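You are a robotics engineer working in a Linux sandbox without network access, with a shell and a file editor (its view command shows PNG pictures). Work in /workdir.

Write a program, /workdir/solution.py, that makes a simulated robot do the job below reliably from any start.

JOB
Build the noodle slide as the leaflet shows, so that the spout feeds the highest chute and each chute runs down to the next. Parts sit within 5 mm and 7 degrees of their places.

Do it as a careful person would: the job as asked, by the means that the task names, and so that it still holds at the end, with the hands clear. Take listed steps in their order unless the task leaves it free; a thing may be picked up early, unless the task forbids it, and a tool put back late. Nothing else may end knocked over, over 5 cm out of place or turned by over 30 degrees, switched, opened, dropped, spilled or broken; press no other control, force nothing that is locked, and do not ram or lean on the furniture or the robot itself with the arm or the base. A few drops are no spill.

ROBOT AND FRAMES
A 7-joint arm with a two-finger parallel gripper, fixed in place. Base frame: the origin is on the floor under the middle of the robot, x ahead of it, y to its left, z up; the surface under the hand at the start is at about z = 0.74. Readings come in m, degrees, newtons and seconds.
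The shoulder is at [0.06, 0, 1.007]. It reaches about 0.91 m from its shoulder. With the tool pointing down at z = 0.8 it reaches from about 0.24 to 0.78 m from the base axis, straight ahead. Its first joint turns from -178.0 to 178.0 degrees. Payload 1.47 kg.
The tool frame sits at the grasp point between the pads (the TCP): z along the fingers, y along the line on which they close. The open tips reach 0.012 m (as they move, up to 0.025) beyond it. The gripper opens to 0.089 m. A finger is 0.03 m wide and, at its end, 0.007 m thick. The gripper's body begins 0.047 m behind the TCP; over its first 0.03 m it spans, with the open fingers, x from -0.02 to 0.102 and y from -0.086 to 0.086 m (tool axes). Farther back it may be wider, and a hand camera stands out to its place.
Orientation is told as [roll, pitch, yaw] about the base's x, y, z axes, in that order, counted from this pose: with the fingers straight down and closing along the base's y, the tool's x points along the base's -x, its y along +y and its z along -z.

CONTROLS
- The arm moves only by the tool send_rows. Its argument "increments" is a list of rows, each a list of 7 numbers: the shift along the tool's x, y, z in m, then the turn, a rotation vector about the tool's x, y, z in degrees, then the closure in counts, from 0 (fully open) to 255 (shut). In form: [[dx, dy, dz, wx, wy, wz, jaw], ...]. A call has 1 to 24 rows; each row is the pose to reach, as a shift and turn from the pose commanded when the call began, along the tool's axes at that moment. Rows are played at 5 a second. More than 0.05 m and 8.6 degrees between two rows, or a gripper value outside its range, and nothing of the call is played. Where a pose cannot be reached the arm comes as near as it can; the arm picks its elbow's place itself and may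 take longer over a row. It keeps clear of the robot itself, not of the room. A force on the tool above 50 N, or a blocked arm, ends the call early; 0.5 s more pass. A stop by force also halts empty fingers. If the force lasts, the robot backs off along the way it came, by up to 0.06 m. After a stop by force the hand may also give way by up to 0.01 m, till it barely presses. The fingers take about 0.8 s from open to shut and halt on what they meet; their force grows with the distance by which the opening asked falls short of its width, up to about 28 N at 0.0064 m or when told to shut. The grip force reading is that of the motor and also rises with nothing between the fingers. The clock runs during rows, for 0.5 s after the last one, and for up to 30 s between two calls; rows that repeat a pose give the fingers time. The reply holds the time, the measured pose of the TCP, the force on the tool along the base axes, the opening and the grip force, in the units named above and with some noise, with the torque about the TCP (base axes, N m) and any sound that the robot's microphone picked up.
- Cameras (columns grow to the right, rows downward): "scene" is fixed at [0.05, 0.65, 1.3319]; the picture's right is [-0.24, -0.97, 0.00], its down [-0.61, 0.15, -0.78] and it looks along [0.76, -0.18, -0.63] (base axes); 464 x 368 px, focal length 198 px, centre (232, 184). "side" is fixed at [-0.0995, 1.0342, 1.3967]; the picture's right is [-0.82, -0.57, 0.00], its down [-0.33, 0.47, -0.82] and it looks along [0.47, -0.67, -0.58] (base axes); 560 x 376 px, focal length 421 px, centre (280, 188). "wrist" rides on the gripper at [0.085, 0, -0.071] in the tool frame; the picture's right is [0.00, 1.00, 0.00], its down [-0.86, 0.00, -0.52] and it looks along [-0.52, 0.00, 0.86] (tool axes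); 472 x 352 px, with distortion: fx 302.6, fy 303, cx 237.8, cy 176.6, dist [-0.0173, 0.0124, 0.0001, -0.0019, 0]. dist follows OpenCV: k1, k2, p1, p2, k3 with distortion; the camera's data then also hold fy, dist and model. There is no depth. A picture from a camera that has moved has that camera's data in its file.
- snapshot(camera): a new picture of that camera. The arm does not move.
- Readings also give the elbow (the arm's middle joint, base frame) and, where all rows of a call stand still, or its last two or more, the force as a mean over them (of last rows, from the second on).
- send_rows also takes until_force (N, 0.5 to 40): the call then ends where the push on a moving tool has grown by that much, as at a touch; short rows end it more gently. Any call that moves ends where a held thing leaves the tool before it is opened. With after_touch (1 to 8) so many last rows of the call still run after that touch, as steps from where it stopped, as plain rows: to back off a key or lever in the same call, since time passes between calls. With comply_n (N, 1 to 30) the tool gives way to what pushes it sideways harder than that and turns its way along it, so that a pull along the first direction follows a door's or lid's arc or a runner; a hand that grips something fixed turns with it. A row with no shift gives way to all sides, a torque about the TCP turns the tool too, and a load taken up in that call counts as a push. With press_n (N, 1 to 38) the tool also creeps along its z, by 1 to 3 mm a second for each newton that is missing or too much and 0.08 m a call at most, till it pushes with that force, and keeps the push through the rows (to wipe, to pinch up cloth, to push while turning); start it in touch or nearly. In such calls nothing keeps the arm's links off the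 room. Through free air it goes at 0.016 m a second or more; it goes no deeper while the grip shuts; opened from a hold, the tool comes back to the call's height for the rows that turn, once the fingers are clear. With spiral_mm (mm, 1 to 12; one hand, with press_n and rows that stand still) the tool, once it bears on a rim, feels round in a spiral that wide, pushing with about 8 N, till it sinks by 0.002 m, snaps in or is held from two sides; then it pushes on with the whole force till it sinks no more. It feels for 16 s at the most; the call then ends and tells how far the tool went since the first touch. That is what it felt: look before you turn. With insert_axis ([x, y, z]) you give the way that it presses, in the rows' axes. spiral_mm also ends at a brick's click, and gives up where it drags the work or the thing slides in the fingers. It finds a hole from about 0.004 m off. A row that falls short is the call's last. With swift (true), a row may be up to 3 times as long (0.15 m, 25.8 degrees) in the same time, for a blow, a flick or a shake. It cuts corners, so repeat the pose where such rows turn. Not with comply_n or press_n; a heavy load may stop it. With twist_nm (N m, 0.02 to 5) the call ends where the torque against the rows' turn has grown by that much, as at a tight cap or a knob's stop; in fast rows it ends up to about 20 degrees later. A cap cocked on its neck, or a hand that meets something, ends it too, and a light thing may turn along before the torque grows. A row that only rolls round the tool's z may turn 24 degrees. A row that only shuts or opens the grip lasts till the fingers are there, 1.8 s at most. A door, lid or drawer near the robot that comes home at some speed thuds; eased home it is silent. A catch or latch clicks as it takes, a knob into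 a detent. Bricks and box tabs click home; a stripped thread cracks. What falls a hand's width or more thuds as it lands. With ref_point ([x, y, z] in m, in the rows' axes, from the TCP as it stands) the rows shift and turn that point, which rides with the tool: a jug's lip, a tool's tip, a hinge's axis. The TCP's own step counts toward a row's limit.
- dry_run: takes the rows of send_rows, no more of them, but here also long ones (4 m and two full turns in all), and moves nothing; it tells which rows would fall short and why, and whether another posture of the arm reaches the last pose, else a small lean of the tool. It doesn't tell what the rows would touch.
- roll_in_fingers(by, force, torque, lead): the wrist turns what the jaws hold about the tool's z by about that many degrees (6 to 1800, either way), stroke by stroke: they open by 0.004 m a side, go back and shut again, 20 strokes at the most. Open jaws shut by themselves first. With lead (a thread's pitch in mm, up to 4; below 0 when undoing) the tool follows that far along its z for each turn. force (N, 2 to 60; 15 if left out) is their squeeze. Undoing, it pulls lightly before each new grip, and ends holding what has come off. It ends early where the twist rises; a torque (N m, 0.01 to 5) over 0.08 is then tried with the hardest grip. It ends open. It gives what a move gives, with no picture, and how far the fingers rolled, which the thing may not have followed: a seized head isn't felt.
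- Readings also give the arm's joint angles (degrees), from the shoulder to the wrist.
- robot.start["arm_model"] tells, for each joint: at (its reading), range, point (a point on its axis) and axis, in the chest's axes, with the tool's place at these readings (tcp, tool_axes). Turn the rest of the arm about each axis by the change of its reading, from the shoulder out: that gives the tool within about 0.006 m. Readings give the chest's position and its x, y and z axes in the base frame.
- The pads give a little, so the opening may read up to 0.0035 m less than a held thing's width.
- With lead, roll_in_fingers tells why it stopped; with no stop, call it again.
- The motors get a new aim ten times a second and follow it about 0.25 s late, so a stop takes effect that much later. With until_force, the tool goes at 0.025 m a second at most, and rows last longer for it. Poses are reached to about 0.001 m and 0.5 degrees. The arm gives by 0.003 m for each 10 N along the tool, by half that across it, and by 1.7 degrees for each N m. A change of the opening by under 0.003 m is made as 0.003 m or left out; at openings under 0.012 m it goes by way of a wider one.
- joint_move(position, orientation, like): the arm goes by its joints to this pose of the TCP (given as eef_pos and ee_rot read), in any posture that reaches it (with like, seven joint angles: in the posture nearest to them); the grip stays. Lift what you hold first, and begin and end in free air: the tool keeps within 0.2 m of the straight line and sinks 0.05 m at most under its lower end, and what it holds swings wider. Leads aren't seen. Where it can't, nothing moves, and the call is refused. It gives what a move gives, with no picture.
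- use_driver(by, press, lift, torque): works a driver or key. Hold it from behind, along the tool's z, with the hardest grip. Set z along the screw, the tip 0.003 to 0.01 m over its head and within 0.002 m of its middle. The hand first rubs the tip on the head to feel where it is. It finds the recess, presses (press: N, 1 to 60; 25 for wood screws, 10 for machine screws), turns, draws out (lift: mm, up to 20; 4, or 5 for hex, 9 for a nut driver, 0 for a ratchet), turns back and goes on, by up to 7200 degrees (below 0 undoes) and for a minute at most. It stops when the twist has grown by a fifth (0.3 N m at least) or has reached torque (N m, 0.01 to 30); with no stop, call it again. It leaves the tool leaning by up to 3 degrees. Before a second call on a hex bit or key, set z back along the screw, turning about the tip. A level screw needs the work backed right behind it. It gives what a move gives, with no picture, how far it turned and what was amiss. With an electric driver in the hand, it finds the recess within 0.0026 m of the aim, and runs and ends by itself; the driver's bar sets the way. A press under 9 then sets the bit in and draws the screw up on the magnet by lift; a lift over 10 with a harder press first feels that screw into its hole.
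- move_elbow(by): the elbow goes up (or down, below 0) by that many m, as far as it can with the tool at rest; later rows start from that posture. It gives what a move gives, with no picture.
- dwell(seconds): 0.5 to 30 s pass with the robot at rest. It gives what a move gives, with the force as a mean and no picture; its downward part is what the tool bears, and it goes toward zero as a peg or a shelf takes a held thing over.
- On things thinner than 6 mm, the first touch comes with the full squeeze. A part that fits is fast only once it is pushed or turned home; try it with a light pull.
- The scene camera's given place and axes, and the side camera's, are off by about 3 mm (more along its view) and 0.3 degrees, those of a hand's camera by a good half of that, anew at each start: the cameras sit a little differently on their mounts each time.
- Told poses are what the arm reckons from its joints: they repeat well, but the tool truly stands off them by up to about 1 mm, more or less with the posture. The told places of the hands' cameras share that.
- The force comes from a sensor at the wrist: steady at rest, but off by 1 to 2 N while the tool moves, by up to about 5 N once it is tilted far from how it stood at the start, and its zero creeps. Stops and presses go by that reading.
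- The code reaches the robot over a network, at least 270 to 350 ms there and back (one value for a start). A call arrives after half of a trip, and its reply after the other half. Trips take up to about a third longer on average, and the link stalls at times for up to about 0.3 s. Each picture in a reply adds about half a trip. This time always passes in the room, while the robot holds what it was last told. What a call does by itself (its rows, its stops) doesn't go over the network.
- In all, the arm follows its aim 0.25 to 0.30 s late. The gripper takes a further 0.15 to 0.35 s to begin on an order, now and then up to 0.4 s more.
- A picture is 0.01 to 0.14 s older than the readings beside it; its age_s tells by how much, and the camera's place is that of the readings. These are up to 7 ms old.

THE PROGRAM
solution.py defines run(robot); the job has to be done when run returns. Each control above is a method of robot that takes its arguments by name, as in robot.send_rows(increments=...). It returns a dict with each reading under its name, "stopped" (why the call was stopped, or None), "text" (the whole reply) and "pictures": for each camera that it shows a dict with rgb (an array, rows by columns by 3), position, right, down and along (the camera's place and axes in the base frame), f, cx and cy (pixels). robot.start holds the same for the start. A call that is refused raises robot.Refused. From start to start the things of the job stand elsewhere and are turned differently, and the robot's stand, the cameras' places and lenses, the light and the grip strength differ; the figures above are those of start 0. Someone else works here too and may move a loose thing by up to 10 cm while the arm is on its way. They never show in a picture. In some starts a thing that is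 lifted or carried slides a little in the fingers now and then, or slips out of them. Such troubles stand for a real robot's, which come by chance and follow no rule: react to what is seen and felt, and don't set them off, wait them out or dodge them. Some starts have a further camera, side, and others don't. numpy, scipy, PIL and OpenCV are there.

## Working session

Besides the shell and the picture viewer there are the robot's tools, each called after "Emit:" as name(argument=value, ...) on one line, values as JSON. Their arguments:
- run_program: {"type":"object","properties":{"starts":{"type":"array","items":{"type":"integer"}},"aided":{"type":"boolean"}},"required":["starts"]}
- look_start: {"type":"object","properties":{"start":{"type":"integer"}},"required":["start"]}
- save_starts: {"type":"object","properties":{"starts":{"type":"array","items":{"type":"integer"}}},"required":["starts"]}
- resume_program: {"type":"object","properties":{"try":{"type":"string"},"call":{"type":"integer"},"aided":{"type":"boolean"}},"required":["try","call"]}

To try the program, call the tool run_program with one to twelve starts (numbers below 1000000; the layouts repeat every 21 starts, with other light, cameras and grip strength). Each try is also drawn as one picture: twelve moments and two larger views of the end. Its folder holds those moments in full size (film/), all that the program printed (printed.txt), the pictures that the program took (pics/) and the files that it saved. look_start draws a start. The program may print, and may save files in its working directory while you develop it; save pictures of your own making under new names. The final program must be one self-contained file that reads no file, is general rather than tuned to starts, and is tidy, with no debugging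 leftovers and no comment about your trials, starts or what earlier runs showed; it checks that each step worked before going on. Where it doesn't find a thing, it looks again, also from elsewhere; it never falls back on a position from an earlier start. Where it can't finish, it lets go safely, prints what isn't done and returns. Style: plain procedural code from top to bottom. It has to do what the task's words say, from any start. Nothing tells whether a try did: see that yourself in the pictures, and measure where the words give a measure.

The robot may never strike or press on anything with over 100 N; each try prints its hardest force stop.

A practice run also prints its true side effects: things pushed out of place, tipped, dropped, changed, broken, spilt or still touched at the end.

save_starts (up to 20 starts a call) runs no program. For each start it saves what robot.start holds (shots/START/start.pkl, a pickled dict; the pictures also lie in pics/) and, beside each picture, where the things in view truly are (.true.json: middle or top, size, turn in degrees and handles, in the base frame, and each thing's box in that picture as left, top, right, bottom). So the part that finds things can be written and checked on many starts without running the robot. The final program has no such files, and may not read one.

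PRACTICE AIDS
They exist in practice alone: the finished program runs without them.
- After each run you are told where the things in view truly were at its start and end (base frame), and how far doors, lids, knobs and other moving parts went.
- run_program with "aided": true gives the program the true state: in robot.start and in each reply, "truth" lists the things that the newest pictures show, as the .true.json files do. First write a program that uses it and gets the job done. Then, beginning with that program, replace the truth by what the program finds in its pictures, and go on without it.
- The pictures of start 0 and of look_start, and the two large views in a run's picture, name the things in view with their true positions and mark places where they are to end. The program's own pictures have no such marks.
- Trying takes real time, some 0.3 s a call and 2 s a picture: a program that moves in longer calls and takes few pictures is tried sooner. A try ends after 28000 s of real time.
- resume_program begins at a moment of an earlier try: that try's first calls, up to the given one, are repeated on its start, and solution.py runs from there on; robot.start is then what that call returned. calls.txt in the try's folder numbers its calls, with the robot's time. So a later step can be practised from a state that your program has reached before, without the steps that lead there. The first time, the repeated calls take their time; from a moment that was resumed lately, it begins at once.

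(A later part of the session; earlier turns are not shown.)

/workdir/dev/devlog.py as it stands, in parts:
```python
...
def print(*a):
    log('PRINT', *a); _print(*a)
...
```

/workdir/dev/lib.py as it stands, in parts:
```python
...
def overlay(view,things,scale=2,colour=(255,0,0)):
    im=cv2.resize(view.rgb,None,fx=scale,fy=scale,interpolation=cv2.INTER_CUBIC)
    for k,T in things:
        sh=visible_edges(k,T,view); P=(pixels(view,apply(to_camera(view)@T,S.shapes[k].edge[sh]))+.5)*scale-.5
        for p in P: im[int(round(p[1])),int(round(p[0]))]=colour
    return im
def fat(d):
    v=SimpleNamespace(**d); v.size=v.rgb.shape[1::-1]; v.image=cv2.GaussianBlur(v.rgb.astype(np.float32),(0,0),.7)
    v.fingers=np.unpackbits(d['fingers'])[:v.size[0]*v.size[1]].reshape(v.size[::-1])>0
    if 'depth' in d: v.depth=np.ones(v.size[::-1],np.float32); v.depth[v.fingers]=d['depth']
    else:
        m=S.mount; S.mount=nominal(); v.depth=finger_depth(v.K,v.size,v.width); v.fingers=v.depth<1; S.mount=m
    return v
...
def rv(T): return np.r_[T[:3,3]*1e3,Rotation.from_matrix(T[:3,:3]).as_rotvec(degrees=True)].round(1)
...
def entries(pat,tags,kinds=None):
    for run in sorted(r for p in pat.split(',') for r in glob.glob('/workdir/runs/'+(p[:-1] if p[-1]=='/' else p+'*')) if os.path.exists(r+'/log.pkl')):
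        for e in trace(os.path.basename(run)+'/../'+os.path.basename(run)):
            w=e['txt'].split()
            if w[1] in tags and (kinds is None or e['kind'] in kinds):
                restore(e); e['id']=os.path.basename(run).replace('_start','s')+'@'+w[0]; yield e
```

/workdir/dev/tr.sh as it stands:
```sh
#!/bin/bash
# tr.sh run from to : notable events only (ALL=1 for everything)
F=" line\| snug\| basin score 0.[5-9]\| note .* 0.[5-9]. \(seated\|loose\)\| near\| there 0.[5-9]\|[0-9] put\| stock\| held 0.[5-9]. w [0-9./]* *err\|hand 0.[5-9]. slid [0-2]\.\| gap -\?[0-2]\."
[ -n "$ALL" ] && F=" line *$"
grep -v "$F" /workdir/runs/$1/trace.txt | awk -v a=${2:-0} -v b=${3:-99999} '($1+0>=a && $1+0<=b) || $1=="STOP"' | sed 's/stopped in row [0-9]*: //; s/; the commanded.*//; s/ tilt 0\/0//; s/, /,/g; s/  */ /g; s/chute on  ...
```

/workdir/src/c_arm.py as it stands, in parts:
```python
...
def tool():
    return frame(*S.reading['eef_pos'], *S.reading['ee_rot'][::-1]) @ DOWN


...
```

Emit:
run_program(starts=[42,43,44,45,46,47,48,49,50,51,52,53], aided=true)

```text
start 42: the program ran to its end; ended at 875 s after 462 calls; force stops 0; side effects: none; picture: runs/022_start42/film.png
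truly, at the start (base frame, m): short post middle [0.636, 0.111, 0.772], turned -49.0 degrees; bamboo chute middle [0.325, 0.698, 0.766], turned -62.0 degrees; medium post middle [0.337, 0.078, 0.794], turned 129.0 degrees; bamboo chute middle [0.482, 0.619, 0.766], turned -7.0 degrees; tall post middle [0.513, 0.139, 0.815], turned 102.0 degrees; bamboo chute middle [0.55, 0.718, 0.766], turned -21.0 degrees; noodle strainer middle [0.332, 0.206, 0.764], turned -155.0 degrees; water pump middle [0.51, 0.217, 0.767], turned -139.0 degrees; riser pipe middle [0.438, 0.118, 0.823], turned 2.0 degrees; spout head middle [0.332, 0.4, 0.756], turned -176.0 degrees; plate hoop middle [0.434, -0.015, 0.776], turned -180.0 degrees; plate hoop middle [0.382, -0.015, 0.776], turned -180.0 degrees; plate hoop middle [0.486, -0.015, 0.776], turned -180.0 degrees; plate hoop middle [0.33, -0.015, 0.776], turned -180.0 degrees; plate hoop middle [0.538, -0.015, 0.776], turned -180.0 degrees; plate hoop middle [0.59, -0.015, 0.776], turned -180.0 degrees
truly, at the end (base frame, m): short post middle [0.427, 0.395, 0.785], turned -90.0 degrees; bamboo chute middle [0.427, 0.395, 0.829], turned 90.0 degrees; medium post middle [0.505, 0.345, 0.806], turned 180.0 degrees; bamboo chute middle [0.506, 0.345, 0.872], turned 180.0 degrees; tall post middle [0.56, 0.425, 0.828], turned 92.0 degrees; bamboo chute middle [0.56, 0.426, 0.915], turned -88.0 degrees; noodle strainer middle [0.438, 0.485, 0.771], turned -155.0 degrees; water pump middle [0.56, 0.526, 0.774], turned -91.0 degrees; riser pipe middle [0.56, 0.526, 0.87], turned -4.0 degrees; spout head middle [0.558, 0.508, 0.955], turned -95.0 degrees; slide basin middle [0.495, 0.425, 0.755], turned -90.0 degrees
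no way to put down the chute
no way to put down the chute
the noodle slide is built
cpu 137

start 43: the program ran to its end; ended at 685 s after 361 calls; force stops 0; side effects: none; picture: runs/022_start43/film.png
truly, at the start (base frame, m): short post middle [0.637, 0.361, 0.772], turned -99.0 degrees; bamboo chute middle [0.383, 0.617, 0.766], turned -92.0 degrees; medium post middle [0.34, 0.242, 0.794], turned 119.0 degrees; bamboo chute middle [0.314, 0.595, 0.766], turned -86.0 degrees; tall post middle [0.325, 0.1, 0.815], turned -66.0 degrees; bamboo chute middle [0.529, 0.615, 0.766], turned 169.0 degrees; noodle strainer middle [0.335, 0.342, 0.764], turned 119.0 degrees; water pump middle [0.544, 0.056, 0.767], turned -69.0 degrees; riser pipe middle [0.605, 0.166, 0.823], turned -83.0 degrees; spout head middle [0.332, 0.177, 0.756], turned 4.0 degrees; plate hoop middle [0.434, -0.065, 0.776], turned -180.0 degrees; plate hoop middle [0.486, -0.065, 0.776], turned -180.0 degrees; plate hoop middle [0.382, -0.065, 0.776], turned -180.0 degrees; plate hoop middle [0.538, -0.065, 0.776], turned -180.0 degrees; plate hoop middle [0.33, -0.065, 0.776], turned -180.0 degrees; plate hoop middle [0.59, -0.065, 0.776], turned -180.0 degrees
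truly, at the end (base frame, m): short post middle [0.427, 0.345, 0.785], turned -90.0 degrees; bamboo chute middle [0.506, 0.296, 0.872], turned 180.0 degrees; medium post middle [0.505, 0.295, 0.806], turned 90.0 degrees; bamboo chute middle [0.427, 0.345, 0.829], turned 90.0 degrees; tall post middle [0.56, 0.375, 0.828], turned -90.0 degrees; bamboo chute middle [0.56, 0.377, 0.915], turned -90.0 degrees; noodle strainer middle [0.436, 0.435, 0.771], turned 26.0 degrees; water pump middle [0.56, 0.477, 0.774], turned 0.0 degrees; riser pipe middle [0.56, 0.477, 0.87], turned 0.0 degrees; spout head middle [0.561, 0.458, 0.955], turned -90.0 degrees; leaflet middle [0.785, 0.359, 0.873], turned -92.0 degrees; slide basin middle [0.495, 0.375, 0.755], turned -90.0 degrees; plate hoop middle [0.59, -0.065, 0.776], turned -180.0 degrees
the noodle slide is built
cpu 117

start 44: the program ran to its end; ended at 602 s after 354 calls; force stops 0; side effects: none; picture: runs/022_start44/film.png
truly, at the start (base frame, m): short post middle [0.284, -0.098, 0.772], turned -41.0 degrees; bamboo chute middle [0.606, 0.172, 0.766], turned 13.0 degrees; medium post middle [0.486, -0.272, 0.794], turned 118.0 degrees; bamboo chute middle [0.764, 0.147, 0.766], turned -114.0 degrees; tall post middle [0.519, -0.377, 0.815], turned 94.0 degrees; bamboo chute middle [0.877, 0.053, 0.766], turned 154.0 degrees; noodle strainer middle [0.515, 0.086, 0.764], turned -160.0 degrees; water pump middle [0.357, -0.125, 0.767], turned -5.0 degrees; riser pipe middle [0.407, -0.327, 0.823], turned -177.0 degrees; spout head middle [0.444, 0.021, 0.756], turned -51.0 degrees; plate hoop middle [0.298, -0.39, 0.776], turned 135.0 degrees; plate hoop middle [0.334, -0.426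, 0.776], turned 135.0 degrees; plate hoop middle [0.261, -0.353, 0.776], turned 135.0 degrees; plate hoop middle [0.371, -0.463, 0.776], turned 135.0 degrees; plate hoop middle [0.224, -0.316, 0.776], turned 135.0 degrees; plate hoop middle [0.187, -0.279, 0.776], turned 135.0 degrees
truly, at the end (base frame, m): short post middle [0.546, -0.058, 0.785], turned -45.0 degrees; bamboo chute middle [0.546, -0.059, 0.829], turned 45.0 degrees; medium post middle [0.565, -0.149, 0.806], turned 135.0 degrees; bamboo chute middle [0.566, -0.15, 0.872], turned 135.0 degrees; tall post middle [0.661, -0.131, 0.828], turned 135.0 degrees; bamboo chute middle [0.662, -0.13, 0.915], turned -135.0 degrees; noodle strainer middle [0.617, -0.001, 0.771], turned 109.0 degrees; water pump middle [0.733, -0.059, 0.774], turned 46.0 degrees; riser pipe middle [0.733, -0.059, 0.87], turned -134.0 degrees; spout head middle [0.721, -0.072, 0.955], turned -135.0 degrees; slide basin middle [0.615, -0.085, 0.755], turned -135.0 degrees; leaflet middle [0.802, -0.289, 0.873], turned -130.0 degrees; chopstick case middle [0.907, 0.284, 0.751], turned -135.0 degrees; long divider middle [0.861, 0.329, 0.759], turned -135.0 degrees
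the noodle slide is built
cpu 106

start 45: the program ran to its end; ended at 1643 s after 797 calls; force stops 0; side effects: slide spout on the floor; picture: runs/022_start45/film.png
truly, at the start (base frame, m): short post middle [0.412, 0.152, 0.772], turned -108.0 degrees; bamboo chute middle [0.348, 0.66, 0.766], turned -101.0 degrees; medium post middle [0.333, 0.243, 0.794], turned -138.0 degrees; bamboo chute middle [0.425, 0.671, 0.766], turned -90.0 degrees; tall post middle [0.49, 0.145, 0.815], turned 3.0 degrees; bamboo chute middle [0.583, 0.676, 0.766], turned 16.0 degrees; noodle strainer middle [0.252, 0.632, 0.764], turned -113.0 degrees; water pump middle [0.244, 0.158, 0.767], turned 152.0 degrees; riser pipe middle [0.252, 0.225, 0.823], turned -127.0 degrees; spout head middle [0.251, 0.438, 0.756], turned -57.0 degrees; slide basin middle [0.445, 0.425, 0.755], turned -90.0 degrees; leaflet middle [0.719, 0.359, 0.873], turned -96.0 degrees
truly, at the end (base frame, m): short post middle [0.377, 0.395, 0.785], turned -90.0 degrees; bamboo chute middle [0.377, 0.395, 0.829], turned 90.0 degrees; medium post middle [0.455, 0.345, 0.806], turned -179.0 degrees; bamboo chute middle [0.456, 0.345, 0.872], turned 180.0 degrees; tall post middle [0.51, 0.425, 0.828], turned -2.0 degrees; bamboo chute middle [0.51, 0.426, 0.915], turned -90.0 degrees; noodle strainer middle [0.387, 0.485, 0.771], turned -109.0 degrees; water pump middle [0.509, 0.527, 0.774], turned 90.0 degrees; riser pipe middle [0.509, 0.527, 0.87], turned -89.0 degrees; spout head middle [0.212, 0.158, 0.012], turned -54.0 degrees
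no way to put down the riser
the part slipped out of the fingers
no way to take the spout
no spout in sight
no way to take the spout
no way to take the spout
no spout in sight
no way to take the spout
no way to take the spout
no spout in sight
no spout in sight
not done: spout
cpu 438

start 46: the program ran to its end; ended at 763 s after 408 calls; force stops 0; side effects: none; picture: runs/022_start46/film.png
truly, at the start (base frame, m): short post middle [0.692, 0.202, 0.772], turned -28.0 degrees; bamboo chute middle [0.315, 0.699, 0.766], turned -116.0 degrees; medium post middle [0.648, 0.134, 0.794], turned -153.0 degrees; bamboo chute middle [0.446, 0.692, 0.766], turned -84.0 degrees; tall post middle [0.416, 0.22, 0.815], turned -40.0 degrees; bamboo chute middle [0.555, 0.669, 0.766], turned 56.0 degrees; noodle strainer middle [0.302, 0.393, 0.764], turned 8.0 degrees; water pump middle [0.344, 0.171, 0.767], turned 174.0 degrees; riser pipe middle [0.569, 0.1, 0.823], turned 100.0 degrees; spout head middle [0.299, 0.274, 0.756], turned 11.0 degrees; slide basin middle [0.495, 0.425, 0.755], turned -90.0 degrees; plate hoop middle [0.33, -0.015, 0.776], turned -180.0 degrees; plate hoop middle [0.382, -0.015, 0.776], turned -180.0 degrees
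truly, at the end (base frame, m): short post middle [0.427, 0.395, 0.785], turned 0.0 degrees; bamboo chute middle [0.427, 0.394, 0.829], turned 90.0 degrees; medium post middle [0.505, 0.345, 0.806], turned -90.0 degrees; bamboo chute middle [0.506, 0.345, 0.872], turned -180.0 degrees; tall post middle [0.56, 0.425, 0.828], turned 0.0 degrees; bamboo chute middle [0.56, 0.426, 0.915], turned -90.0 degrees; noodle strainer middle [0.436, 0.485, 0.771], turned 7.0 degrees; water pump middle [0.56, 0.527, 0.774], turned 180.0 degrees; riser pipe middle [0.56, 0.527, 0.87], turned 180.0 degrees; spout head middle [0.56, 0.509, 0.955], turned -90.0 degrees; slide basin middle [0.495, 0.425, 0.755], turned -90.0 degrees; leaflet middle [0.782, 0.524, 0.873], turned -91.0 degrees; plate hoop middle [0.59, -0.015, 0.776], turned -180.0 degrees
the chute is not where it was
the noodle slide is built
cpu 137

start 47: the program ran to its end; ended at 728 s after 396 calls; force stops 0; side effects: none; picture: runs/022_start47/film.png
truly, at the start (base frame, m): short post middle [0.643, 0.02, 0.772], turned -109.0 degrees; bamboo chute middle [0.291, 0.388, 0.766], turned -64.0 degrees; medium post middle [0.457, 0.05, 0.794], turned -83.0 degrees; bamboo chute middle [0.468, 0.588, 0.766], turned -89.0 degrees; tall post middle [0.523, 0.092, 0.815], turned 153.0 degrees; bamboo chute middle [0.686, 0.552, 0.766], turned 178.0 degrees; noodle strainer middle [0.341, 0.124, 0.764], turned 47.0 degrees; water pump middle [0.335, 0.046, 0.767], turned -173.0 degrees; riser pipe middle [0.283, 0.264, 0.823], turned -80.0 degrees; spout head middle [0.333, 0.528, 0.756], turned -39.0 degrees; plate hoop middle [0.486, -0.115, 0.776], turned -180.0 degrees; plate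 hoop middle [0.538, -0.115, 0.776], turned -180.0 degrees; plate hoop middle [0.434, -0.115, 0.776], turned -180.0 degrees; plate hoop middle [0.59, -0.115, 0.776], turned -180.0 degrees; plate hoop middle [0.382, -0.115, 0.776], turned -180.0 degrees; plate hoop middle [0.33, -0.115, 0.776], turned -180.0 degrees
truly, at the end (base frame, m): short post middle [0.427, 0.295, 0.785], turned 0.0 degrees; bamboo chute middle [0.427, 0.294, 0.829], turned 90.0 degrees; medium post middle [0.505, 0.245, 0.806], turned -90.0 degrees; bamboo chute middle [0.506, 0.245, 0.872], turned -180.0 degrees; tall post middle [0.56, 0.325, 0.828], turned -180.0 degrees; bamboo chute middle [0.56, 0.326, 0.915], turned -90.0 degrees; noodle strainer middle [0.436, 0.385, 0.771], turned 152.0 degrees; water pump middle [0.56, 0.427, 0.774], turned -180.0 degrees; riser pipe middle [0.559, 0.427, 0.87], turned -90.0 degrees; spout head middle [0.56, 0.409, 0.955], turned -90.0 degrees; leaflet middle [0.734, 0.279, 0.873], turned -88.0 degrees; slide basin middle [0.495, 0.325, 0.755], turned -90.0 degrees
the part slipped out of the fingers
the noodle slide is built
cpu 120

start 48: the program ran to its end; ended at 1166 s after 568 calls; force stops 0; side effects: none; picture: runs/022_start48/film.png
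truly, at the start (base frame, m): short post middle [0.64, 0.05, 0.772], turned -168.0 degrees; bamboo chute middle [0.525, 0.641, 0.766], turned 110.0 degrees; medium post middle [0.655, 0.159, 0.794], turned -91.0 degrees; bamboo chute middle [0.416, 0.591, 0.766], turned 93.0 degrees; tall post middle [0.485, 0.193, 0.815], turned -33.0 degrees; bamboo chute middle [0.649, 0.628, 0.766], turned -84.0 degrees; noodle strainer middle [0.449, 0.119, 0.764], turned 27.0 degrees; water pump middle [0.438, 0.418, 0.767], turned -31.0 degrees; riser pipe middle [0.713, 0.077, 0.823], turned -94.0 degrees; spout head middle [0.45, 0.042, 0.756], turned -168.0 degrees; slide basin middle [0.595, 0.375, 0.755], turned -90.0 degrees; plate hoop middle [0.43, -0.065, 0.776], turned 180.0 degrees; plate hoop middle [0.482, -0.065, 0.776], turned 180.0 degrees
truly, at the end (base frame, m): short post middle [0.527, 0.345, 0.785], turned -90.0 degrees; bamboo chute middle [0.606, 0.295, 0.872], turned -180.0 degrees; medium post middle [0.605, 0.295, 0.806], turned -90.0 degrees; bamboo chute middle [0.527, 0.344, 0.829], turned 90.0 degrees; tall post middle [0.66, 0.375, 0.828], turned 0.0 degrees; bamboo chute middle [0.66, 0.376, 0.915], turned -90.0 degrees; noodle strainer middle [0.536, 0.435, 0.771], turned 118.0 degrees; water pump middle [0.66, 0.475, 0.774], turned 90.0 degrees; riser pipe middle [0.665, 0.605, 0.754], turned 85.0 degrees; spout head middle [0.445, 0.045, 0.756], turned 178.0 degrees; plate hoop middle [0.638, -0.065, 0.776], turned 180.0 degrees; plate hoop middle [0.69, -0.065, 0.776], turned 180.0 degrees; plate hoop middle [0.586, -0.065, 0.776], turned 180.0 degrees; plate hoop middle [0.534, -0.065, 0.776], turned 180.0 degrees; plate hoop middle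 [0.482, -0.065, 0.776], turned 180.0 degrees; plate hoop middle [0.43, -0.065, 0.776], turned 180.0 degrees
the fingers missed the spout
no way to take the riser
no way to take the riser
no way to take the riser
no way to take the riser
no way to take the riser
no way to take the riser
no way to take the riser
no way to take the riser
no way to take the riser
no riser in sight
not done: riser, spout
cpu 312

start 49: the program ran to its end; ended at 692 s after 375 calls; force stops 0; side effects: none; picture: runs/022_start49/film.png
truly, at the start (base frame, m): short post middle [0.74, 0.076, 0.772], turned 57.0 degrees; bamboo chute middle [0.362, 0.619, 0.766], turned 107.0 degrees; medium post middle [0.628, 0.052, 0.794], turned -167.0 degrees; bamboo chute middle [0.525, 0.571, 0.766], turned -96.0 degrees; tall post middle [0.696, 0.162, 0.815], turned -60.0 degrees; bamboo chute middle [0.676, 0.569, 0.766], turned 102.0 degrees; noodle strainer middle [0.363, 0.484, 0.764], turned -35.0 degrees; water pump middle [0.431, 0.059, 0.767], turned 31.0 degrees; riser pipe middle [0.34, 0.06, 0.823], turned 33.0 degrees; spout head middle [0.379, 0.385, 0.756], turned 67.0 degrees; slide basin middle [0.545, 0.325, 0.755], turned -90.0 degrees
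truly, at the end (base frame, m): short post middle [0.477, 0.295, 0.785], turned 90.0 degrees; bamboo chute middle [0.477, 0.295, 0.829], turned 90.0 degrees; medium post middle [0.555, 0.245, 0.806], turned -180.0 degrees; bamboo chute middle [0.556, 0.245, 0.872], turned -180.0 degrees; tall post middle [0.61, 0.325, 0.828], turned 0.0 degrees; bamboo chute middle [0.61, 0.326, 0.915], turned -90.0 degrees; noodle strainer middle [0.486, 0.385, 0.771], turned -121.0 degrees; water pump middle [0.61, 0.427, 0.774], turned 90.0 degrees; riser pipe middle [0.61, 0.427, 0.87], turned -1.0 degrees; spout head middle [0.61, 0.408, 0.955], turned -90.0 degrees; slide basin middle [0.545, 0.325, 0.755], turned -90.0 degrees; leaflet middle [0.847, 0.411, 0.873], turned -87.0 degrees; plate hoop middle [0.588, -0.115, 0.776], turned -180.0 degrees; plate hoop middle [0.64, -0.115, 0.776], turned -180.0 degrees; plate hoop middle [0.536, -0.115, 0.776], turned -180.0 degrees; plate hoop middle [0.484, -0.115, 0.776], turned -180.0 degrees
the noodle slide is built
cpu 112

start 50: the program ran to its end; ended at 651 s after 350 calls; force stops 0; side effects: none; picture: runs/022_start50/film.png
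truly, at the start (base frame, m): short post middle [0.27, 0.395, 0.772], turned 90.0 degrees; bamboo chute middle [0.414, 0.53, 0.766], turned 161.0 degrees; medium post middle [0.31, 0.078, 0.794], turned -179.0 degrees; bamboo chute middle [0.286, 0.532, 0.766], turned 86.0 degrees; tall post middle [0.49, 0.038, 0.815], turned -123.0 degrees; bamboo chute middle [0.41, 0.651, 0.766], turned 7.0 degrees; noodle strainer middle [0.29, 0.152, 0.764], turned 3.0 degrees; water pump middle [0.249, 0.277, 0.767], turned 7.0 degrees; riser pipe middle [0.431, 0.101, 0.823], turned -75.0 degrees; spout head middle [0.208, 0.11, 0.756], turned -97.0 degrees; plate hoop middle [0.436, -0.115, 0.776], turned -180.0 degrees; plate hoop middle [0.488, -0.115, 0.776], turned -180.0 degrees; plate hoop middle [0.384, -0.115, 0.776], turned -180.0 degrees; plate hoop middle [0.54, -0.115, 0.776], turned -180.0 degrees; plate hoop middle [0.332, -0.115, 0.776], turned -180.0 degrees; plate hoop middle [0.28, -0.115, 0.776], turned -180.0 degrees
truly, at the end (base frame, m): short post middle [0.377, 0.295, 0.785], turned 90.0 degrees; bamboo chute middle [0.456, 0.245, 0.872], turned 180.0 degrees; medium post middle [0.455, 0.245, 0.806], turned -180.0 degrees; bamboo chute middle [0.377, 0.294, 0.829], turned 90.0 degrees; tall post middle [0.51, 0.325, 0.828], turned -91.0 degrees; bamboo chute middle [0.51, 0.326, 0.915], turned -90.0 degrees; noodle strainer middle [0.386, 0.384, 0.771], turned -86.0 degrees; water pump middle [0.51, 0.427, 0.774], turned 0.0 degrees; riser pipe middle [0.51, 0.427, 0.87], turned -90.0 degrees; spout head middle [0.51, 0.409, 0.955], turned -90.0 degrees; leaflet middle [0.738, 0.37, 0.873], turned -81.0 degrees; slide basin middle [0.445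, 0.325, 0.755], turned -90.0 degrees
the noodle slide is built
cpu 108

start 51: the program ran to its end; ended at 726 s after 386 calls; force stops 0; side effects: none; picture: runs/022_start51/film.png
truly, at the start (base frame, m): short post middle [0.728, 0.201, 0.772], turned 162.0 degrees; bamboo chute middle [0.392, 0.684, 0.766], turned 121.0 degrees; medium post middle [0.427, 0.117, 0.794], turned 43.0 degrees; bamboo chute middle [0.593, 0.632, 0.766], turned -84.0 degrees; tall post middle [0.555, 0.098, 0.815], turned -160.0 degrees; bamboo chute middle [0.526, 0.662, 0.766], turned 92.0 degrees; noodle strainer middle [0.418, 0.411, 0.764], turned -72.0 degrees; water pump middle [0.744, 0.107, 0.767], turned -34.0 degrees; riser pipe middle [0.572, 0.167, 0.823], turned -135.0 degrees; spout head middle [0.466, 0.187, 0.756], turned -36.0 degrees; plate hoop middle [0.43, -0.065, 0.776], turned -180.0 degrees; plate hoop middle [0.482, -0.065, 0.776], turned -180.0 degrees; plate hoop middle [0.534, -0.065, 0.776], turned -180.0 degrees; plate hoop middle [0.586, -0.065, 0.776], turned -180.0 degrees; plate hoop middle [0.638, -0.065, 0.776], turned -180.0 degrees; plate hoop middle [0.69, -0.065, 0.776], turned -180.0 degrees
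truly, at the end (base frame, m): short post middle [0.527, 0.345, 0.785], turned -180.0 degrees; bamboo chute middle [0.526, 0.344, 0.829], turned 90.0 degrees; medium post middle [0.605, 0.295, 0.806], turned 89.0 degrees; bamboo chute middle [0.66, 0.376, 0.915], turned -91.0 degrees; tall post middle [0.66, 0.375, 0.828], turned 179.0 degrees; bamboo chute middle [0.606, 0.295, 0.872], turned 180.0 degrees; noodle strainer middle [0.537, 0.435, 0.771], turned -73.0 degrees; water pump middle [0.66, 0.476, 0.774], turned -1.0 degrees; riser pipe middle [0.66, 0.477, 0.87], turned -91.0 degrees; spout head middle [0.66, 0.459, 0.955], turned -90.0 degrees; slide basin middle [0.595, 0.375, 0.755], turned -90.0 degrees; plate hoop middle [0.482, -0.065, 0.776], turned -180.0 degrees; plate hoop middle [0.534, -0.065, 0.776], turned -180.0 degrees; plate hoop middle [0.43, -0.065, 0.776], turned -180.0 degrees; plate hoop middle [0.586, -0.065, 0.776], turned -180.0 degrees
the part slipped out of the fingers
the noodle slide is built
cpu 127

start 52: the program ran to its end; ended at 638 s after 357 calls; force stops 0; side effects: none; picture: runs/022_start52/film.png
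truly, at the start (base frame, m): short post middle [0.61, 0.084, 0.772], turned -93.0 degrees; bamboo chute middle [0.39, 0.447, 0.766], turned -91.0 degrees; medium post middle [0.388, 0.203, 0.794], turned 53.0 degrees; bamboo chute middle [0.469, 0.565, 0.766], turned -88.0 degrees; tall post middle [0.677, 0.154, 0.815], turned 90.0 degrees; bamboo chute middle [0.596, 0.562, 0.766], turned -117.0 degrees; noodle strainer middle [0.317, 0.549, 0.764], turned -15.0 degrees; water pump middle [0.35, 0.083, 0.767], turned 31.0 degrees; riser pipe middle [0.512, 0.078, 0.823], turned 100.0 degrees; spout head middle [0.4, 0.0, 0.756], turned -46.0 degrees
truly, at the end (base frame, m): short post middle [0.477, 0.295, 0.785], turned -90.0 degrees; bamboo chute middle [0.477, 0.293, 0.829], turned 90.0 degrees; medium post middle [0.555, 0.245, 0.806], turned 88.0 degrees; bamboo chute middle [0.556, 0.245, 0.872], turned -180.0 degrees; tall post middle [0.61, 0.325, 0.828], turned 89.0 degrees; bamboo chute middle [0.61, 0.326, 0.915], turned -90.0 degrees; noodle strainer middle [0.487, 0.385, 0.771], turned -21.0 degrees; water pump middle [0.609, 0.426, 0.774], turned 90.0 degrees; riser pipe middle [0.609, 0.426, 0.87], turned -179.0 degrees; spout head middle [0.609, 0.408, 0.955], turned -90.0 degrees; slide basin middle [0.545, 0.325, 0.755], turned -90.0 degrees; leaflet middle [0.852, 0.341, 0.873], turned -90.0 degrees; long divider middle [0.426, 0.792, 0.759], turned -90.0 degrees
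the noodle slide is built
cpu 106

start 53: the program ran to its end; ended at 661 s after 351 calls; force stops 0; side effects: none; picture: runs/022_start53/film.png
truly, at the start (base frame, m): short post middle [0.276, 0.154, 0.772], turned 81.0 degrees; bamboo chute middle [0.36, 0.665, 0.766], turned 145.0 degrees; medium post middle [0.541, 0.179, 0.794], turned -168.0 degrees; bamboo chute middle [0.49, 0.633, 0.766], turned -83.0 degrees; tall post middle [0.537, 0.091, 0.815], turned -68.0 degrees; bamboo chute middle [0.57, 0.612, 0.766], turned -97.0 degrees; noodle strainer middle [0.295, 0.531, 0.764], turned 75.0 degrees; water pump middle [0.377, 0.122, 0.767], turned -146.0 degrees; riser pipe middle [0.607, 0.165, 0.823], turned 10.0 degrees; spout head middle [0.302, 0.218, 0.756], turned -180.0 degrees; slide basin middle [0.495, 0.375, 0.755], turned -90.0 degrees
truly, at the end (base frame, m): short post middle [0.427, 0.345, 0.785], turned 90.0 degrees; bamboo chute middle [0.427, 0.345, 0.829], turned 90.0 degrees; medium post middle [0.505, 0.295, 0.806], turned 179.0 degrees; bamboo chute middle [0.506, 0.295, 0.872], turned 180.0 degrees; tall post middle [0.56, 0.375, 0.828], turned 2.0 degrees; bamboo chute middle [0.56, 0.376, 0.915], turned -90.0 degrees; noodle strainer middle [0.438, 0.435, 0.771], turned 75.0 degrees; water pump middle [0.56, 0.477, 0.774], turned -91.0 degrees; riser pipe middle [0.56, 0.477, 0.87], turned 87.0 degrees; spout head middle [0.559, 0.459, 0.955], turned -94.0 degrees; slide basin middle [0.495, 0.375, 0.755], turned -90.0 degrees; leaflet middle [0.775, 0.347, 0.873], turned -86.0 degrees; long divider middle [0.376, 0.842, 0.759], turned -90.0 degrees; chopstick case middle [0.44, 0.842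, 0.751], turned -90.0 degrees
the noodle slide is built
cpu 113
```

```bash
cd /workdir; for s in 42 45 48; do echo == $s; dev/tr.sh 022_start$s | cut -c1-3500; done
```

```text
== 42
 115 survey|115 == strainer seat 0.6 grip 0.0|163 == pump seat 5.7 grip 4.9|210 == short post seat 1.3 grip 0.0|233 held 0.55 w 30.4/32.4 moved err [-1,-2,-1] yaw -1 tilt 1/0|248 gap 10.1|252 press 0.0: -0.8 [ 0.5 -0.7]|263 == medium post seat 0.2 grip 0.0|311 basin score 0.48 372 [-0.5 0.1 -0.1] 0.0|311 == tall post seat 0.2 grip 0.0|357 basin score 0.48 588 [-0. 0.1 -0.3] -0.0|357 == short post seat 1.8 grip 0.2|407 == medium post seat 3.6 grip 1.1|455 == tall post move 10.9 grip 7.4|480 held 0.64 w 33.2/33.7 moved err [0,0,0] yaw -0 tilt 2/2|492 hand 0.31 slid 4.7 err [-5,-1,-2] yaw -1 tilt 1/9|497 hand 0.37 slid 5.8 err [-6,0,-4] yaw 1 tilt 3/8|497 PRINT no way to put down the chute|497 PRINT no way to put down the chute|503 hand 0.36 slid 5.0 err [-7,0,-4] yaw 0 tilt 3/6|508 hand 0.58 slid 9.5 err [0,-1,1] yaw -0 tilt 3/3|560 == tall post seat 1.0 grip 0.0|606 gap 14.1|610 press 0.0: 14.0 [-0.7 0.9]|613 press 3.5: 0.7 [-0.4 -0.6]|626 basin score 0.43 325 [ 0. -0.1 0.1] 0.0|626 == riser seat 4.6 grip 0.2|667 hand 0.64 slid 5.9 err [0,0,1] yaw -0|686 == spout seat 5.0 grip 2.3|728 gap 12.4|732 press 0.0: 12.1 [-0.3 0.9]|734 press 3.5: 11.6 [-1. 0.7]|737 press -7.0: 12.1 [-0.9 1.1]|740 press 10.5: 11.1 [-0.7 0.3]|743 press -14.0: 12.4 [-0.6 0.9]|758 gap 12.1|762 press 0.0: 12.0 [-1.3 3. ]|764 press 3.5: 11.4 [-1. 2.6]|767 press -7.0: 12.1 [-1.2 2.8]|770 press 10.5: 11.0 [-1.6 2.6]|772 press -14.0: 12.4 [-1.3 2.3]|787 gap 13.8|791 press 0.0: 13.6 [-2. -1.1]|794 press 3.5: 13.6 [-1.9 -1.2]|796 press -7.0: 13.7 [-1.6 -1.3]|799 press 10.5: 13.7 [-1.6 -1.3]|802 press -14.0: 13.8 [-1.9 -1.3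]|817 gap 11.6|821 press 0.0: 11.6 [1.4 1.3]|823 press 3.5: 11.2 [1.5 1. ]|826 press -7.0: 11.7 [1.5 1.1]|829 press 10.5: 4.8 [2.4 0.6]|874 PRINT the noodle slide is built|874 end
== 45
 114 survey|114 == strainer seat 0.7 grip 0.0|161 == pump seat 7.2 grip 5.8|196 hand 0.66 slid 4.4 err [-1,1,1] yaw -0 tilt 1/1|209 basin score 0.43 395 [-0.2 0. 1.2] -0.1|209 == short post seat 3.2 grip 0.2|221 == short post seat 3.0 grip 0.2|251 gap 10.6|254 press 0.0: 0.1 [0.6 0.3]|266 == medium post seat 0.2 grip 0.0|310 == tall post seat 0.1 grip 0.0|356 == short post seat 2.5 grip 0.0|402 basin score 0.44 489 [-0.1 -0.3 -0.7] -0.1|402 == medium post seat 1.6 grip 0.2|448 == tall post move 6.3 grip 4.4|493 == tall post seat 0.9 grip 0.2|541 basin score 0.45 312 [-0.3 0.2 -0.1] 0.0|541 == riser seat 3.9 grip 0.2|565 no route [ 47. 40. 1. 61. 5. 70. -32.] [ 44.8 -31.1 -2. 156.7 10.8 54.8 -95|565 PRINT no way to put down the riser|620 == riser seat 3.6 grip 0.2|680 == spout seat 2.5 grip 1.0|707 PRINT the part slipped out of the fingers|776 note spout 0.46 loose err [62,-158,746] yaw 137 tilt 176/95|776 PRINT no way to take the spout|953 PRINT no spout in sight|1016 note spout 0.46 loose err [417,840,742] yaw 127 tilt 0/95|1016 PRINT no way to take the spout|1122 note spout 0.46 loose err [425,852,746] yaw 129 tilt 178/95|1122 PRINT no way to take the spout|1274 PRINT no spout in sight|1284 PRINT no way to take the spout|1323 PRINT no way to take the spout|1494 PRINT no spout in sight|1642 PRINT no spout in sight|1642 PRINT not done: spout|1642 end
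== 48
 117 survey|117 == strainer seat 1.9 grip 1.2|150 hand 0.55 slid 5.4 err [1,0,1] yaw -28 tilt 0/1|162 hand 0.60 slid 3.0 err [-1,0,0] yaw -28 tilt 1/1|169 == pump seat 7.1 grip 5.8|199 hand 0.70 slid 7.8 err [0,1,0] yaw -0 tilt 3/4|217 == short post seat 2.6 grip 1.5|241 held 0.56 w 30.4/32.4 moved err [0,0,-1] yaw 0 tilt 1/0|262 == medium post seat 0.1 grip 0.0|306 == tall post seat 0.4 grip 0.2|352 == short post seat 0.4 grip 0.2|397 basin score 0.47 258 [-0.1 -0.1 -0. ] -0.1|397 == medium post seat 4.2 grip 2.6|445 == tall post seat 8.9 grip 4.9|491 == riser seat 9.6 grip 6.6|512 held 0.49 w 13.9/14.0 err [0,0,0] yaw 0|525 hand 0.65 slid 5.8 err [-2,-2,-1] yaw 0 tilt 2/0|530 hand 0.66 slid 17.2 err [-2,-10,1] yaw 0 tilt 6/2|550 note riser 0.45 seated err [-1,-128,116] yaw -13 tilt 1/92|550 == spout seat 13.9 grip 4.2|570 width 32.0/38.5|572 PRINT the fingers missed the spout|605 note riser 0.38 lost err [-4,-136,121] yaw 11 tilt 4/92|605 PRINT no way to take the riser|643 PRINT no way to take the riser|683 PRINT no way to take the riser|722 PRINT no way to take the riser|762 PRINT no way to take the riser|804 PRINT no way to take the riser|844 note riser 0.42 loose err [102,317,-1] yaw 5 tilt 92/92|844 PRINT no way to take the riser|909 PRINT no way to take the riser|996 PRINT no way to take the riser|1166 PRINT no riser in sight|1166 PRINT not done: riser,spout|1166 end
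```

```bash
cd /workdir; ALL=1 dev/tr.sh 022_start42 626 874 | cut -c1-3500; echo; ALL=1 dev/tr.sh 022_start45 541 780; echo;  ALL=1 dev/tr.sh 022_start48 491 610; for s in 46 47 51 53; do echo == $s; dev/tr.sh 022_start$s | cut -c1-1500; done
```

```text
 626 basin score 0.43 325 [ 0. -0.1 0.1] 0.0|626 snug 0.69|626 note chute 0.69 seated err [0,-1,0] yaw -0|626 put err [0,-1,0] yaw -2|626 == riser seat 4.6 grip 0.2|638 note riser 0.61 loose err [0,0,2] yaw 0|638 near err [0,0,0] yaw 0|642 there 0.67 err [0,-1,1] yaw 0|646 there 0.63 err [0,-1,0] yaw 0|650 held 0.65 w 21.6/22.1 err [0,-1,0] yaw -0|667 hand 0.64 slid 5.9 err [0,0,1] yaw -0|667 basin score 0.64 369 [0.1 0.4 0.2] -0.1|671 hand 0.63 slid 0.3 err [0,-1,0] yaw -0|671 basin score 0.63 361 [-0.1 0.3 0.1] -0.0|677 gap -0.4|678 hand 0.65 slid 0.6 err [0,-1,1] yaw 0|686 basin score 0.60 419 [-0.2 -0.6 0.1] -0.0|686 snug 0.67|686 note riser 0.68 seated err [0,0,3] yaw -1|686 put err [0,-1,1] yaw -0|686 == spout seat 5.0 grip 2.3|698 note spout 0.69 loose err [0,0,0] yaw -0|698 near err [0,0,0] yaw -0|702 there 0.74 err [0,0,0] yaw -0|707 there 0.71 err [0,0,0] yaw -0|711 held 0.67 w 29.3/33.0 err [0,-5,0] yaw 15|722 hand 0.65 slid 0.5 err [5,-1,0] yaw 15 tilt 0/1|722 basin score 0.74 259 [0.3 0.6 0.1] 0.1|728 line the force on the tool changed by as much as was asked|728 gap 12.4|732 press 0.0: 12.1 [-0.3 0.9]|734 press 3.5: 11.6 [-1. 0.7]|737 press -7.0: 12.1 [-0.9 1.1]|740 press 10.5: 11.1 [-0.7 0.3]|743 press -14.0: 12.4 [-0.6 0.9]|746 hand 0.70 slid 0.2 err [5,-1,1] yaw 15 tilt 0/1|752 hand 0.66 slid 0.4 err [5,-2,0] yaw 15 tilt 0/1|752 basin score 0.76 261 [-0.1 -0.1 0.2] -0.0|758 line the force on the tool changed by as much as was asked|758 gap 12.1|762 press 0.0: 12.0 [-1.3 3. ]|764 press 3.5: 11.4 [-1. 2.6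]|767 press -7.0: 12.1 [-1.2 2.8]|770 press 10.5: 11.0 [-1.6 2.6]|772 press -14.0: 12.4 [-1.3 2.3]|776 hand 0.72 slid 0.4 err [4,-1,0] yaw 15 tilt 1/0|782 hand 0.65 slid 0.5 err [5,-1,1] yaw 15 tilt 0/1|782 basin score 0.75 263 [-0.2 0.1 0.1] -0.1|787 line the force on the tool changed by as much as was asked|787 gap 13.8|791 press 0.0: 13.6 [-2. -1.1]|794 press 3.5: 13.6 [-1.9 -1.2]|796 press -7.0: 13.7 [-1.6 -1.3]|799 press 10.5: 13.7 [-1.6 -1.3]|802 press -14.0: 13.8 [-1.9 -1.3]|805 hand 0.70 slid 0.4 err [4,-2,0] yaw 14 tilt 0/1|811 hand 0.66 slid 0.2 err [5,-1,0] yaw 14 tilt 0/1|811 basin score 0.75 241 [0.5 0.1 0.1] 0.1|817 line the force on the tool changed by as much as was asked|817 gap 11.6|821 press 0.0: 11.6 [1.4 1.3]|823 press 3.5: 11.2 [1.5 1. ]|826 press -7.0: 11.7 [1.5 1.1]|829 press 10.5: 4.8 [2.4 0.6]|834 hand 0.67 slid 1.3 err [4,0,0] yaw 13 tilt 0/1|841 basin score 0.73 324 [-0.1 -0.3 0.1] 0.0|841 snug 0.70|841 note spout 0.71 seated err [1,0,1] yaw 0|841 put err [2,0,1] yaw 5|874 basin score 0.71 1544 [ 0. -0.1 -0.3] -0.1|874 snug 0.69|874 note spout 0.70 seated err [1,0,0] yaw 0 tilt 2/0|874 snug 0.64|874 note chute 0.64 seated err [0,-1,0] yaw -0|874 snug 0.66|874 note chute 0.66 seated err [0,0,0] yaw -0|874 snug 0.70|874 note chute 0.70 seated err [0,1,0] yaw 0|874 snug 0.61|874 note strainer 0.61 seated err [0,1,0] yaw -27 tilt 1/0|874 stock|874 PRINT the noodle slide is built|874 end

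 541 basin score 0.45 312 [-0.3 0.2 -0.1] 0.0|541 snug 0.59|541 note chute 0.57 seated err [0,-1,-1] yaw -0|541 put err [0,-2,0] yaw -0|541 == riser seat 3.9 grip 0.2|550 note riser 0.62 loose err [0,0,0] yaw 0|550 near err [0,0,0] yaw 0|554 there 0.66 err [0,0,0] yaw -0|558 there 0.63 err [0,-1,0] yaw 0|562 held 0.65 w 21.5/22.2 err [1,-1,0] yaw 0|565 no route [ 47. 40. 1. 61. 5. 70. -32.] [ 44.8 -31.1 -2. 156.7 10.8 54.8 -95|565 PRINT no way to put down the riser|576 hand 0.62 slid 0.4 err [0,0,0] yaw -0|583 line the force on the tool changed by as much as was asked|583 gap -0.5|588 note riser 0.65 loose err [0,-1,0] yaw -0|588 put err [0,-1,0] yaw -0|620 basin score 0.69 1608 [-0.4 0.5 -0.5] 0.4|620 snug 0.62|620 note chute 0.62 seated err [0,-1,0] yaw -0 tilt 1/0|620 snug 0.62|620 note chute 0.62 seated err [-1,0,0] yaw 0 tilt 1/0|620 snug 0.68|620 note chute 0.68 seated err [0,1,0] yaw 0 tilt 1/0|620 snug 0.57|620 note strainer 0.58 seated err [-1,-1,0] yaw 19 tilt 1/0|620 snug 0.61|620 note pump 0.61 seated err [0,-1,1] yaw 0 tilt 1/0|620 note riser 0.62 loose err [0,0,1] yaw 0|620 note spout 0.73 loose err [0,0,0] yaw 1|620 stock|620 == riser seat 3.6 grip 0.2|638 note riser 0.63 loose err [0,0,1] yaw -1|638 near err [0,0,0] yaw -1|642 there 0.65 err [0,0,0] yaw -1|646 there 0.67 err [0,0,0] yaw -1|650 held 0.66 w 21.5/22.1 err [0,0,0] yaw -1|666 hand 0.63 slid 0.6 err [-1,0,0] yaw -0|666 basin score 0.62 364 [0.3 0.3 0.1] -0.0|672 line the force on the tool changed by as much as was asked|672 gap -0.2|673 hand 0.64 slid 0.4 err [-1,0,0] yaw -0|680 basin score 0.59 429 [-0.1 0.3 0.1] -0.0|680 snug 0.66|680 note riser 0.66 seated err [0,0,2] yaw -1|680 put err [1,0,0] yaw -1|680 == spout seat 2.5 grip 1.0|690 note spout 0.73 loose err [-1,0,0] yaw 0|690 near err [-1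,0,0] yaw 0|694 there 0.69 err [0,0,0] yaw 0|698 there 0.64 err [0,0,0] yaw 0|702 held 0.67 w 31.3/32.0 err [-1,0,0] yaw 0|707 PRINT the part slipped out of the fingers|738 basin score 0.67 1362 [-0.7 -0.5 -0.5] 0.1|738 snug 0.69|738 note chute 0.70 seated err [0,0,0] yaw 0|738 snug 0.71|738 note chute 0.71 seated err [-1,0,0] yaw 0|738 snug 0.67|738 note chute 0.67 seated err [0,1,0] yaw -0|738 snug 0.67|738 note riser 0.67 seated err [0,0,1] yaw 0|738 snug 0.62|738 note strainer 0.62 seated err [-1,1,0] yaw 20 tilt 1/0|776 snug 0.67|776 note chute 0.67 seated err [0,0,0] yaw 0|776 snug 0.70|776 note chute 0.70 seated err [-1,0,0] yaw 0|776 snug 0.66|776 note chute 0.66 seated err [-1,1,0] yaw -0 tilt 1/0|776 snug 0.63|776 note riser 0.64 seated err [0,0,1] yaw -1|776 snug 0.62|776 note strainer 0.63 seated err [-1,1,0] yaw 19 tilt 2/0|776 note spout 0.46 loose err [62,-158,746] yaw 137 tilt 176/95|776 stock|776 PRINT no way to take the spout

 491 basin score 0.65 462 [-0.1 -0.2 -0.7] -0.1|491 snug 0.77|491 note chute 0.78 seated err [0,0,0] yaw 0 tilt 1/0|491 put err [-1,-1,0] yaw 0|491 == riser seat 9.6 grip 6.6|500 note riser 0.60 loose err [1,0,1] yaw 0|500 near err [1,0,0] yaw 0|504 there 0.60 err [0,0,0] yaw 0|508 there 0.56 err [1,0,0] yaw -0|512 held 0.49 w 13.9/14.0 err [0,0,0] yaw 0|525 hand 0.65 slid 5.8 err [-2,-2,-1] yaw 0 tilt 2/0|525 basin score 0.68 280 [ 0.7 0.3 -0.1] 0.0|530 hand 0.66 slid 17.2 err [-2,-10,1] yaw 0 tilt 6/2|530 basin score 0.72 298 [0.2 0.6 0. ] 0.3|535 hand 0.67 slid 0.9 err [-3,-10,1] yaw 0 tilt 0/7|535 basin score 0.63 206 [ 0. -0.5 0.1] -0.2|541 line the force on the tool changed by as much as was asked|541 gap 1.5|543 hand 0.65 slid 1.2 err [-3,-10,2] yaw 0 tilt 0/8|550 basin score 0.72 290 [-0.6 -0.5 0. ] -0.1|550 snug 0.40|550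 note riser 0.45 seated err [-1,-128,116] yaw -13 tilt 1/92|550 put err [-5,-129,117] yaw 5 tilt 0/92|550 == spout seat 13.9 grip 4.2|559 note spout 0.69 loose err [3,0,0] yaw 1|559 near err [3,0,0] yaw 1|563 there 0.71 err [2,0,0] yaw 1|568 there 0.64 err [2,0,0] yaw 1|570 width 32.0/38.5|572 PRINT the fingers missed the spout|605 basin score 0.70 1088 [ 0. 0.3 -0.4] 0.1|605 snug 0.68|605 note chute 0.68 seated err [-1,0,1] yaw 0 tilt 1/0|605 snug 0.72|605 note chute 0.72 seated err [-1,0,1] yaw 0|605 snug 0.72|605 note chute 0.72 seated err [0,2,0] yaw -0|605 snug 0.29|605 note riser 0.38 lost err [-4,-136,121] yaw 11 tilt 4/92|605 snug 0.62|605 note strainer 0.61 seated err [1,1,0] yaw -26 tilt 5/0|605 snug 0.57|605 note pump 0.59 seated err [0,2,0] yaw -3 tilt 2/0|605 note spout 0.74 loose err [1,0,0] yaw -0|605 note riser 0.77 loose err [-1,-1,1] yaw 13 tilt 92/92|605 stock|605 PRINT no way to take the riser
== 46
 118 survey|118 == strainer seat 0.6 grip 0.0|154 gap 4.6|158 press 0.0: -0.8 [-0.7 0.2]|171 == pump seat 5.6 grip 4.9|220 == short post seat 2.3 grip 1.3|243 held 0.57 w 30.4/32.4 moved err [0,-1,-1] yaw 1 tilt 1/0|257 gap 9.8|260 press 0.0: -1.1 [ 0.7 -0.5]|272 == medium post seat 0.2 grip 0.0|305 hand 0.58 slid 3.2 err [1,0,-1] yaw 2 tilt 1/1|319 == tall post seat 0.2 grip 0.0|327 note tall post 0.47 loose err [0,0,-1] yaw -2|331 there 0.48 err [0,0,-1] yaw -1|364 == short post seat 1.9 grip 0.2|374 note chute 0.16 lost err [10,94,2] yaw -0|374 PRINT the chute is not where it was|411 == short post seat 1.1 grip 0.2|475 basin score 0.48 510 [-0.2 0.1 -0.3] -0.1|475 == medium post seat 2.9 grip 0.6|518 gap 14.1|522 press 0.0: 0.3 [-0.6 2. ]|534 == tall post move 4.1 grip 2.4|583 == tall post seat 0.6 grip 0.2|634 basin score 0.47 317 [-0.5 0.2 0.1] 0.4|634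 == riser seat 4.5 grip 0.2|688 == spout seat 4.2 grip 1.5|763 PRINT the noodle slide is built|763 end
== 47
 78 basin score 0.41 3899 [-0. 0.7 0.4] 0.3|123 survey|123 == strainer seat 0.9 grip 0.0|STOP joint_move the held thing left the tool|151 PRINT the part slipped out of the fingers|180 == strainer seat 0.9 grip 0.0|235 == pump seat 4.5 grip 4.2|271 gap 9.3|275 press 0.0: 0.4 [-0.3 0.8]|287 == short post seat 1.3 grip 0.0|308 there 0.46 err [0,1,0] yaw -0 tilt 1/0|312 held 0.47 w 30.3/32.5 moved err [0,1,-1] yaw 0 tilt 1/0|327 gap 10.6|330 press 0.0: -0.5 [-0.7 -0.4]|342 == medium post seat 0.7 grip 0.0|391 == tall post seat 0.0 grip 0.0|438 == short post seat 1.1 grip 0.0|492 == medium post seat 0.6 grip 0.0|539 == tall post seat 6.5 grip 2.4|577 hand 0.65 slid 6.5 err [1,-2,0] yaw -0 tilt 4/4|597 basin score 0.37 459 [ 0.3 -0. 0.2] -0.2|597 == riser seat 2.1 grip 0.0|635 hand 0.62 slid 3.3 err [1,0,-1] yaw 0|650 == spout seat 1.6 grip 0.0|727 PRINT the noodle slide is built|727 end
== 51
 117 survey|117 == strainer seat 0.6 grip 0.0|165 == pump seat 6.9 grip 5.8|211 == short post seat 0.9 grip 0.2|246 gap 10.2|250 press 0.0: -0.9 [-0. -0.9]|262 == medium post seat 0.2 grip 0.0|285 held 0.57 w 30.7/32.4 moved err [0,-2,-1] yaw 1 tilt 1/0|309 == tall post seat 0.6 grip 0.2|356 == short post seat 2.8 grip 2.2|396 gap 10.3|400 press 0.0: -0.4 [ 0.3 -0.5]|412 == medium post seat 7.7 grip 4.4|463 == tall post seat 4.7 grip 2.2|STOP send_rows the held thing left the tool|491 PRINT the part slipped out of the fingers|527 == tall post seat 4.0 grip 2.2|592 == riser seat 9.5 grip 6.6|632 basin score 0.00 0 [0. 0. 0.] 0.0|647 basin score 0.00 0 [0. 0. 0.] 0.0|647 == spout seat 5.0 grip 2.3|725 PRINT the noodle slide is built|725 end
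== 53
 115 survey|115 == strainer seat 0.7 grip 0.0|166 == pump seat 4.4 grip 4.2|213 == short post seat 1.4 grip 0.0|235 held 0.52 w 30.4/32.4 moved err [-1,0,0] yaw -1 tilt 1/0|248 gap 10.3|252 press 0.0: -0.5 [ 0.3 -0.6]|264 == medium post seat 1.1 grip 0.0|311 == tall post seat 0.2 grip 0.0|361 == short post seat 2.7 grip 1.7|408 == medium post seat 2.2 grip 0.2|456 == tall post seat 2.4 grip 1.1|506 basin score 0.47 444 [-0.4 0.4 -0.2] 0.1|506 == riser seat 3.7 grip 0.2|565 == spout seat 3.4 grip 1.8|604 gap 11.4|608 press 0.0: 11.2 [-1.1 1. ]|611 press 3.5: 10.8 [-0.9 0.6]|613 press -7.0: 11.2 [-0.4 0.6]|616 press 10.5: -0.5 [-0.5 0.3]|660 PRINT the noodle slide is built|660 end
```

```bash
cd /workdir/dev; cat mont.py | head -30; cat > u1.py <<'E'
from lib import *
ims=[]
for e in entries('022_start48/',('held','hand','put'),('riser',)):
    v=fat(e['view']); ims.append(overlay(v,[('riser',e['T'])],1)); print(e['txt'], rv(tool()))
for e in entries('022_start42/',('there','held','hand'),('spout',)):
    v=fat(e['view'])
    if len(ims)<9: ims.append(overlay(v,[('spout',e['T'])],1)); print(e['txt'], rv(tool()))
from PIL import Image
Image.fromarray(np.vstack([np.hstack(ims[i:i+3]) for i in (0,3,6)])).save('../v/a.png')
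E
python u1.py
```

```text
import cv2,numpy as np,pickle,sys
def mont(ims,cols,scale,out,flip=False):
    ims=[cv2.resize(i[::-1,::-1] if flip else i,None,fx=scale,fy=scale,interpolation=cv2.INTER_CUBIC) for i in ims]
    while len(ims)%cols: ims.append(ims[0]*0)
    cv2.imwrite(out,np.vstack([np.hstack(ims[i:i+cols]) for i in range(0,len(ims),cols)])[:,:,::-1])
def load(run):
    import glob
    return pickle.load(open(glob.glob(f'/workdir/runs/{run}*/log.pkl')[0],'rb'))
 512 held 0.49 w 13.9/14.0  err [0, 0, 0] yaw 0 tilt 0/0 [ 713.    64.1  921.7 -114.4 -107.   -30.8]
 525 hand 0.65 slid 5.8 err [-2, -2, -1] yaw 0 tilt 2/0 [ 659.3  463.2 1008.3 -110.3 -110.6  -29.7]
 530 hand 0.66 slid 17.2 err [-2, -10, 1] yaw 0 tilt 6/2 [ 659.3  463.8 1009.  -109.6 -110.6  -32. ]
 535 hand 0.67 slid 0.9 err [-3, -10, 1] yaw 0 tilt 0/7 [ 659.6  462.4 1005.9 -105.7 -106.8  -37.4]
 543 hand 0.65 slid 1.2 err [-3, -10, 2] yaw 0 tilt 0/8 [ 660.2  462.2  967.1 -105.5 -106.7  -37.6]
 550 put err [-5, -129, 117] yaw 5 tilt 0/92 [ 658.9  431.4 1006.2 -105.6 -106.8  -37.5]
 702 there 0.74 err [0, 0, 0] yaw -0 tilt 0/0 [328.4 413.1 822.9 166.4 -44.7  29.5]
 707 there 0.71 err [0, 0, 0] yaw -0 tilt 0/0 [342.  404.8 780.6 166.4 -44.7  29.5]
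 711 held 0.67 w 29.3/33.0  err [0, -5, 0] yaw 15 tilt 0/0 [342.  404.8 780.6 166.4 -44.7  29.5]
```

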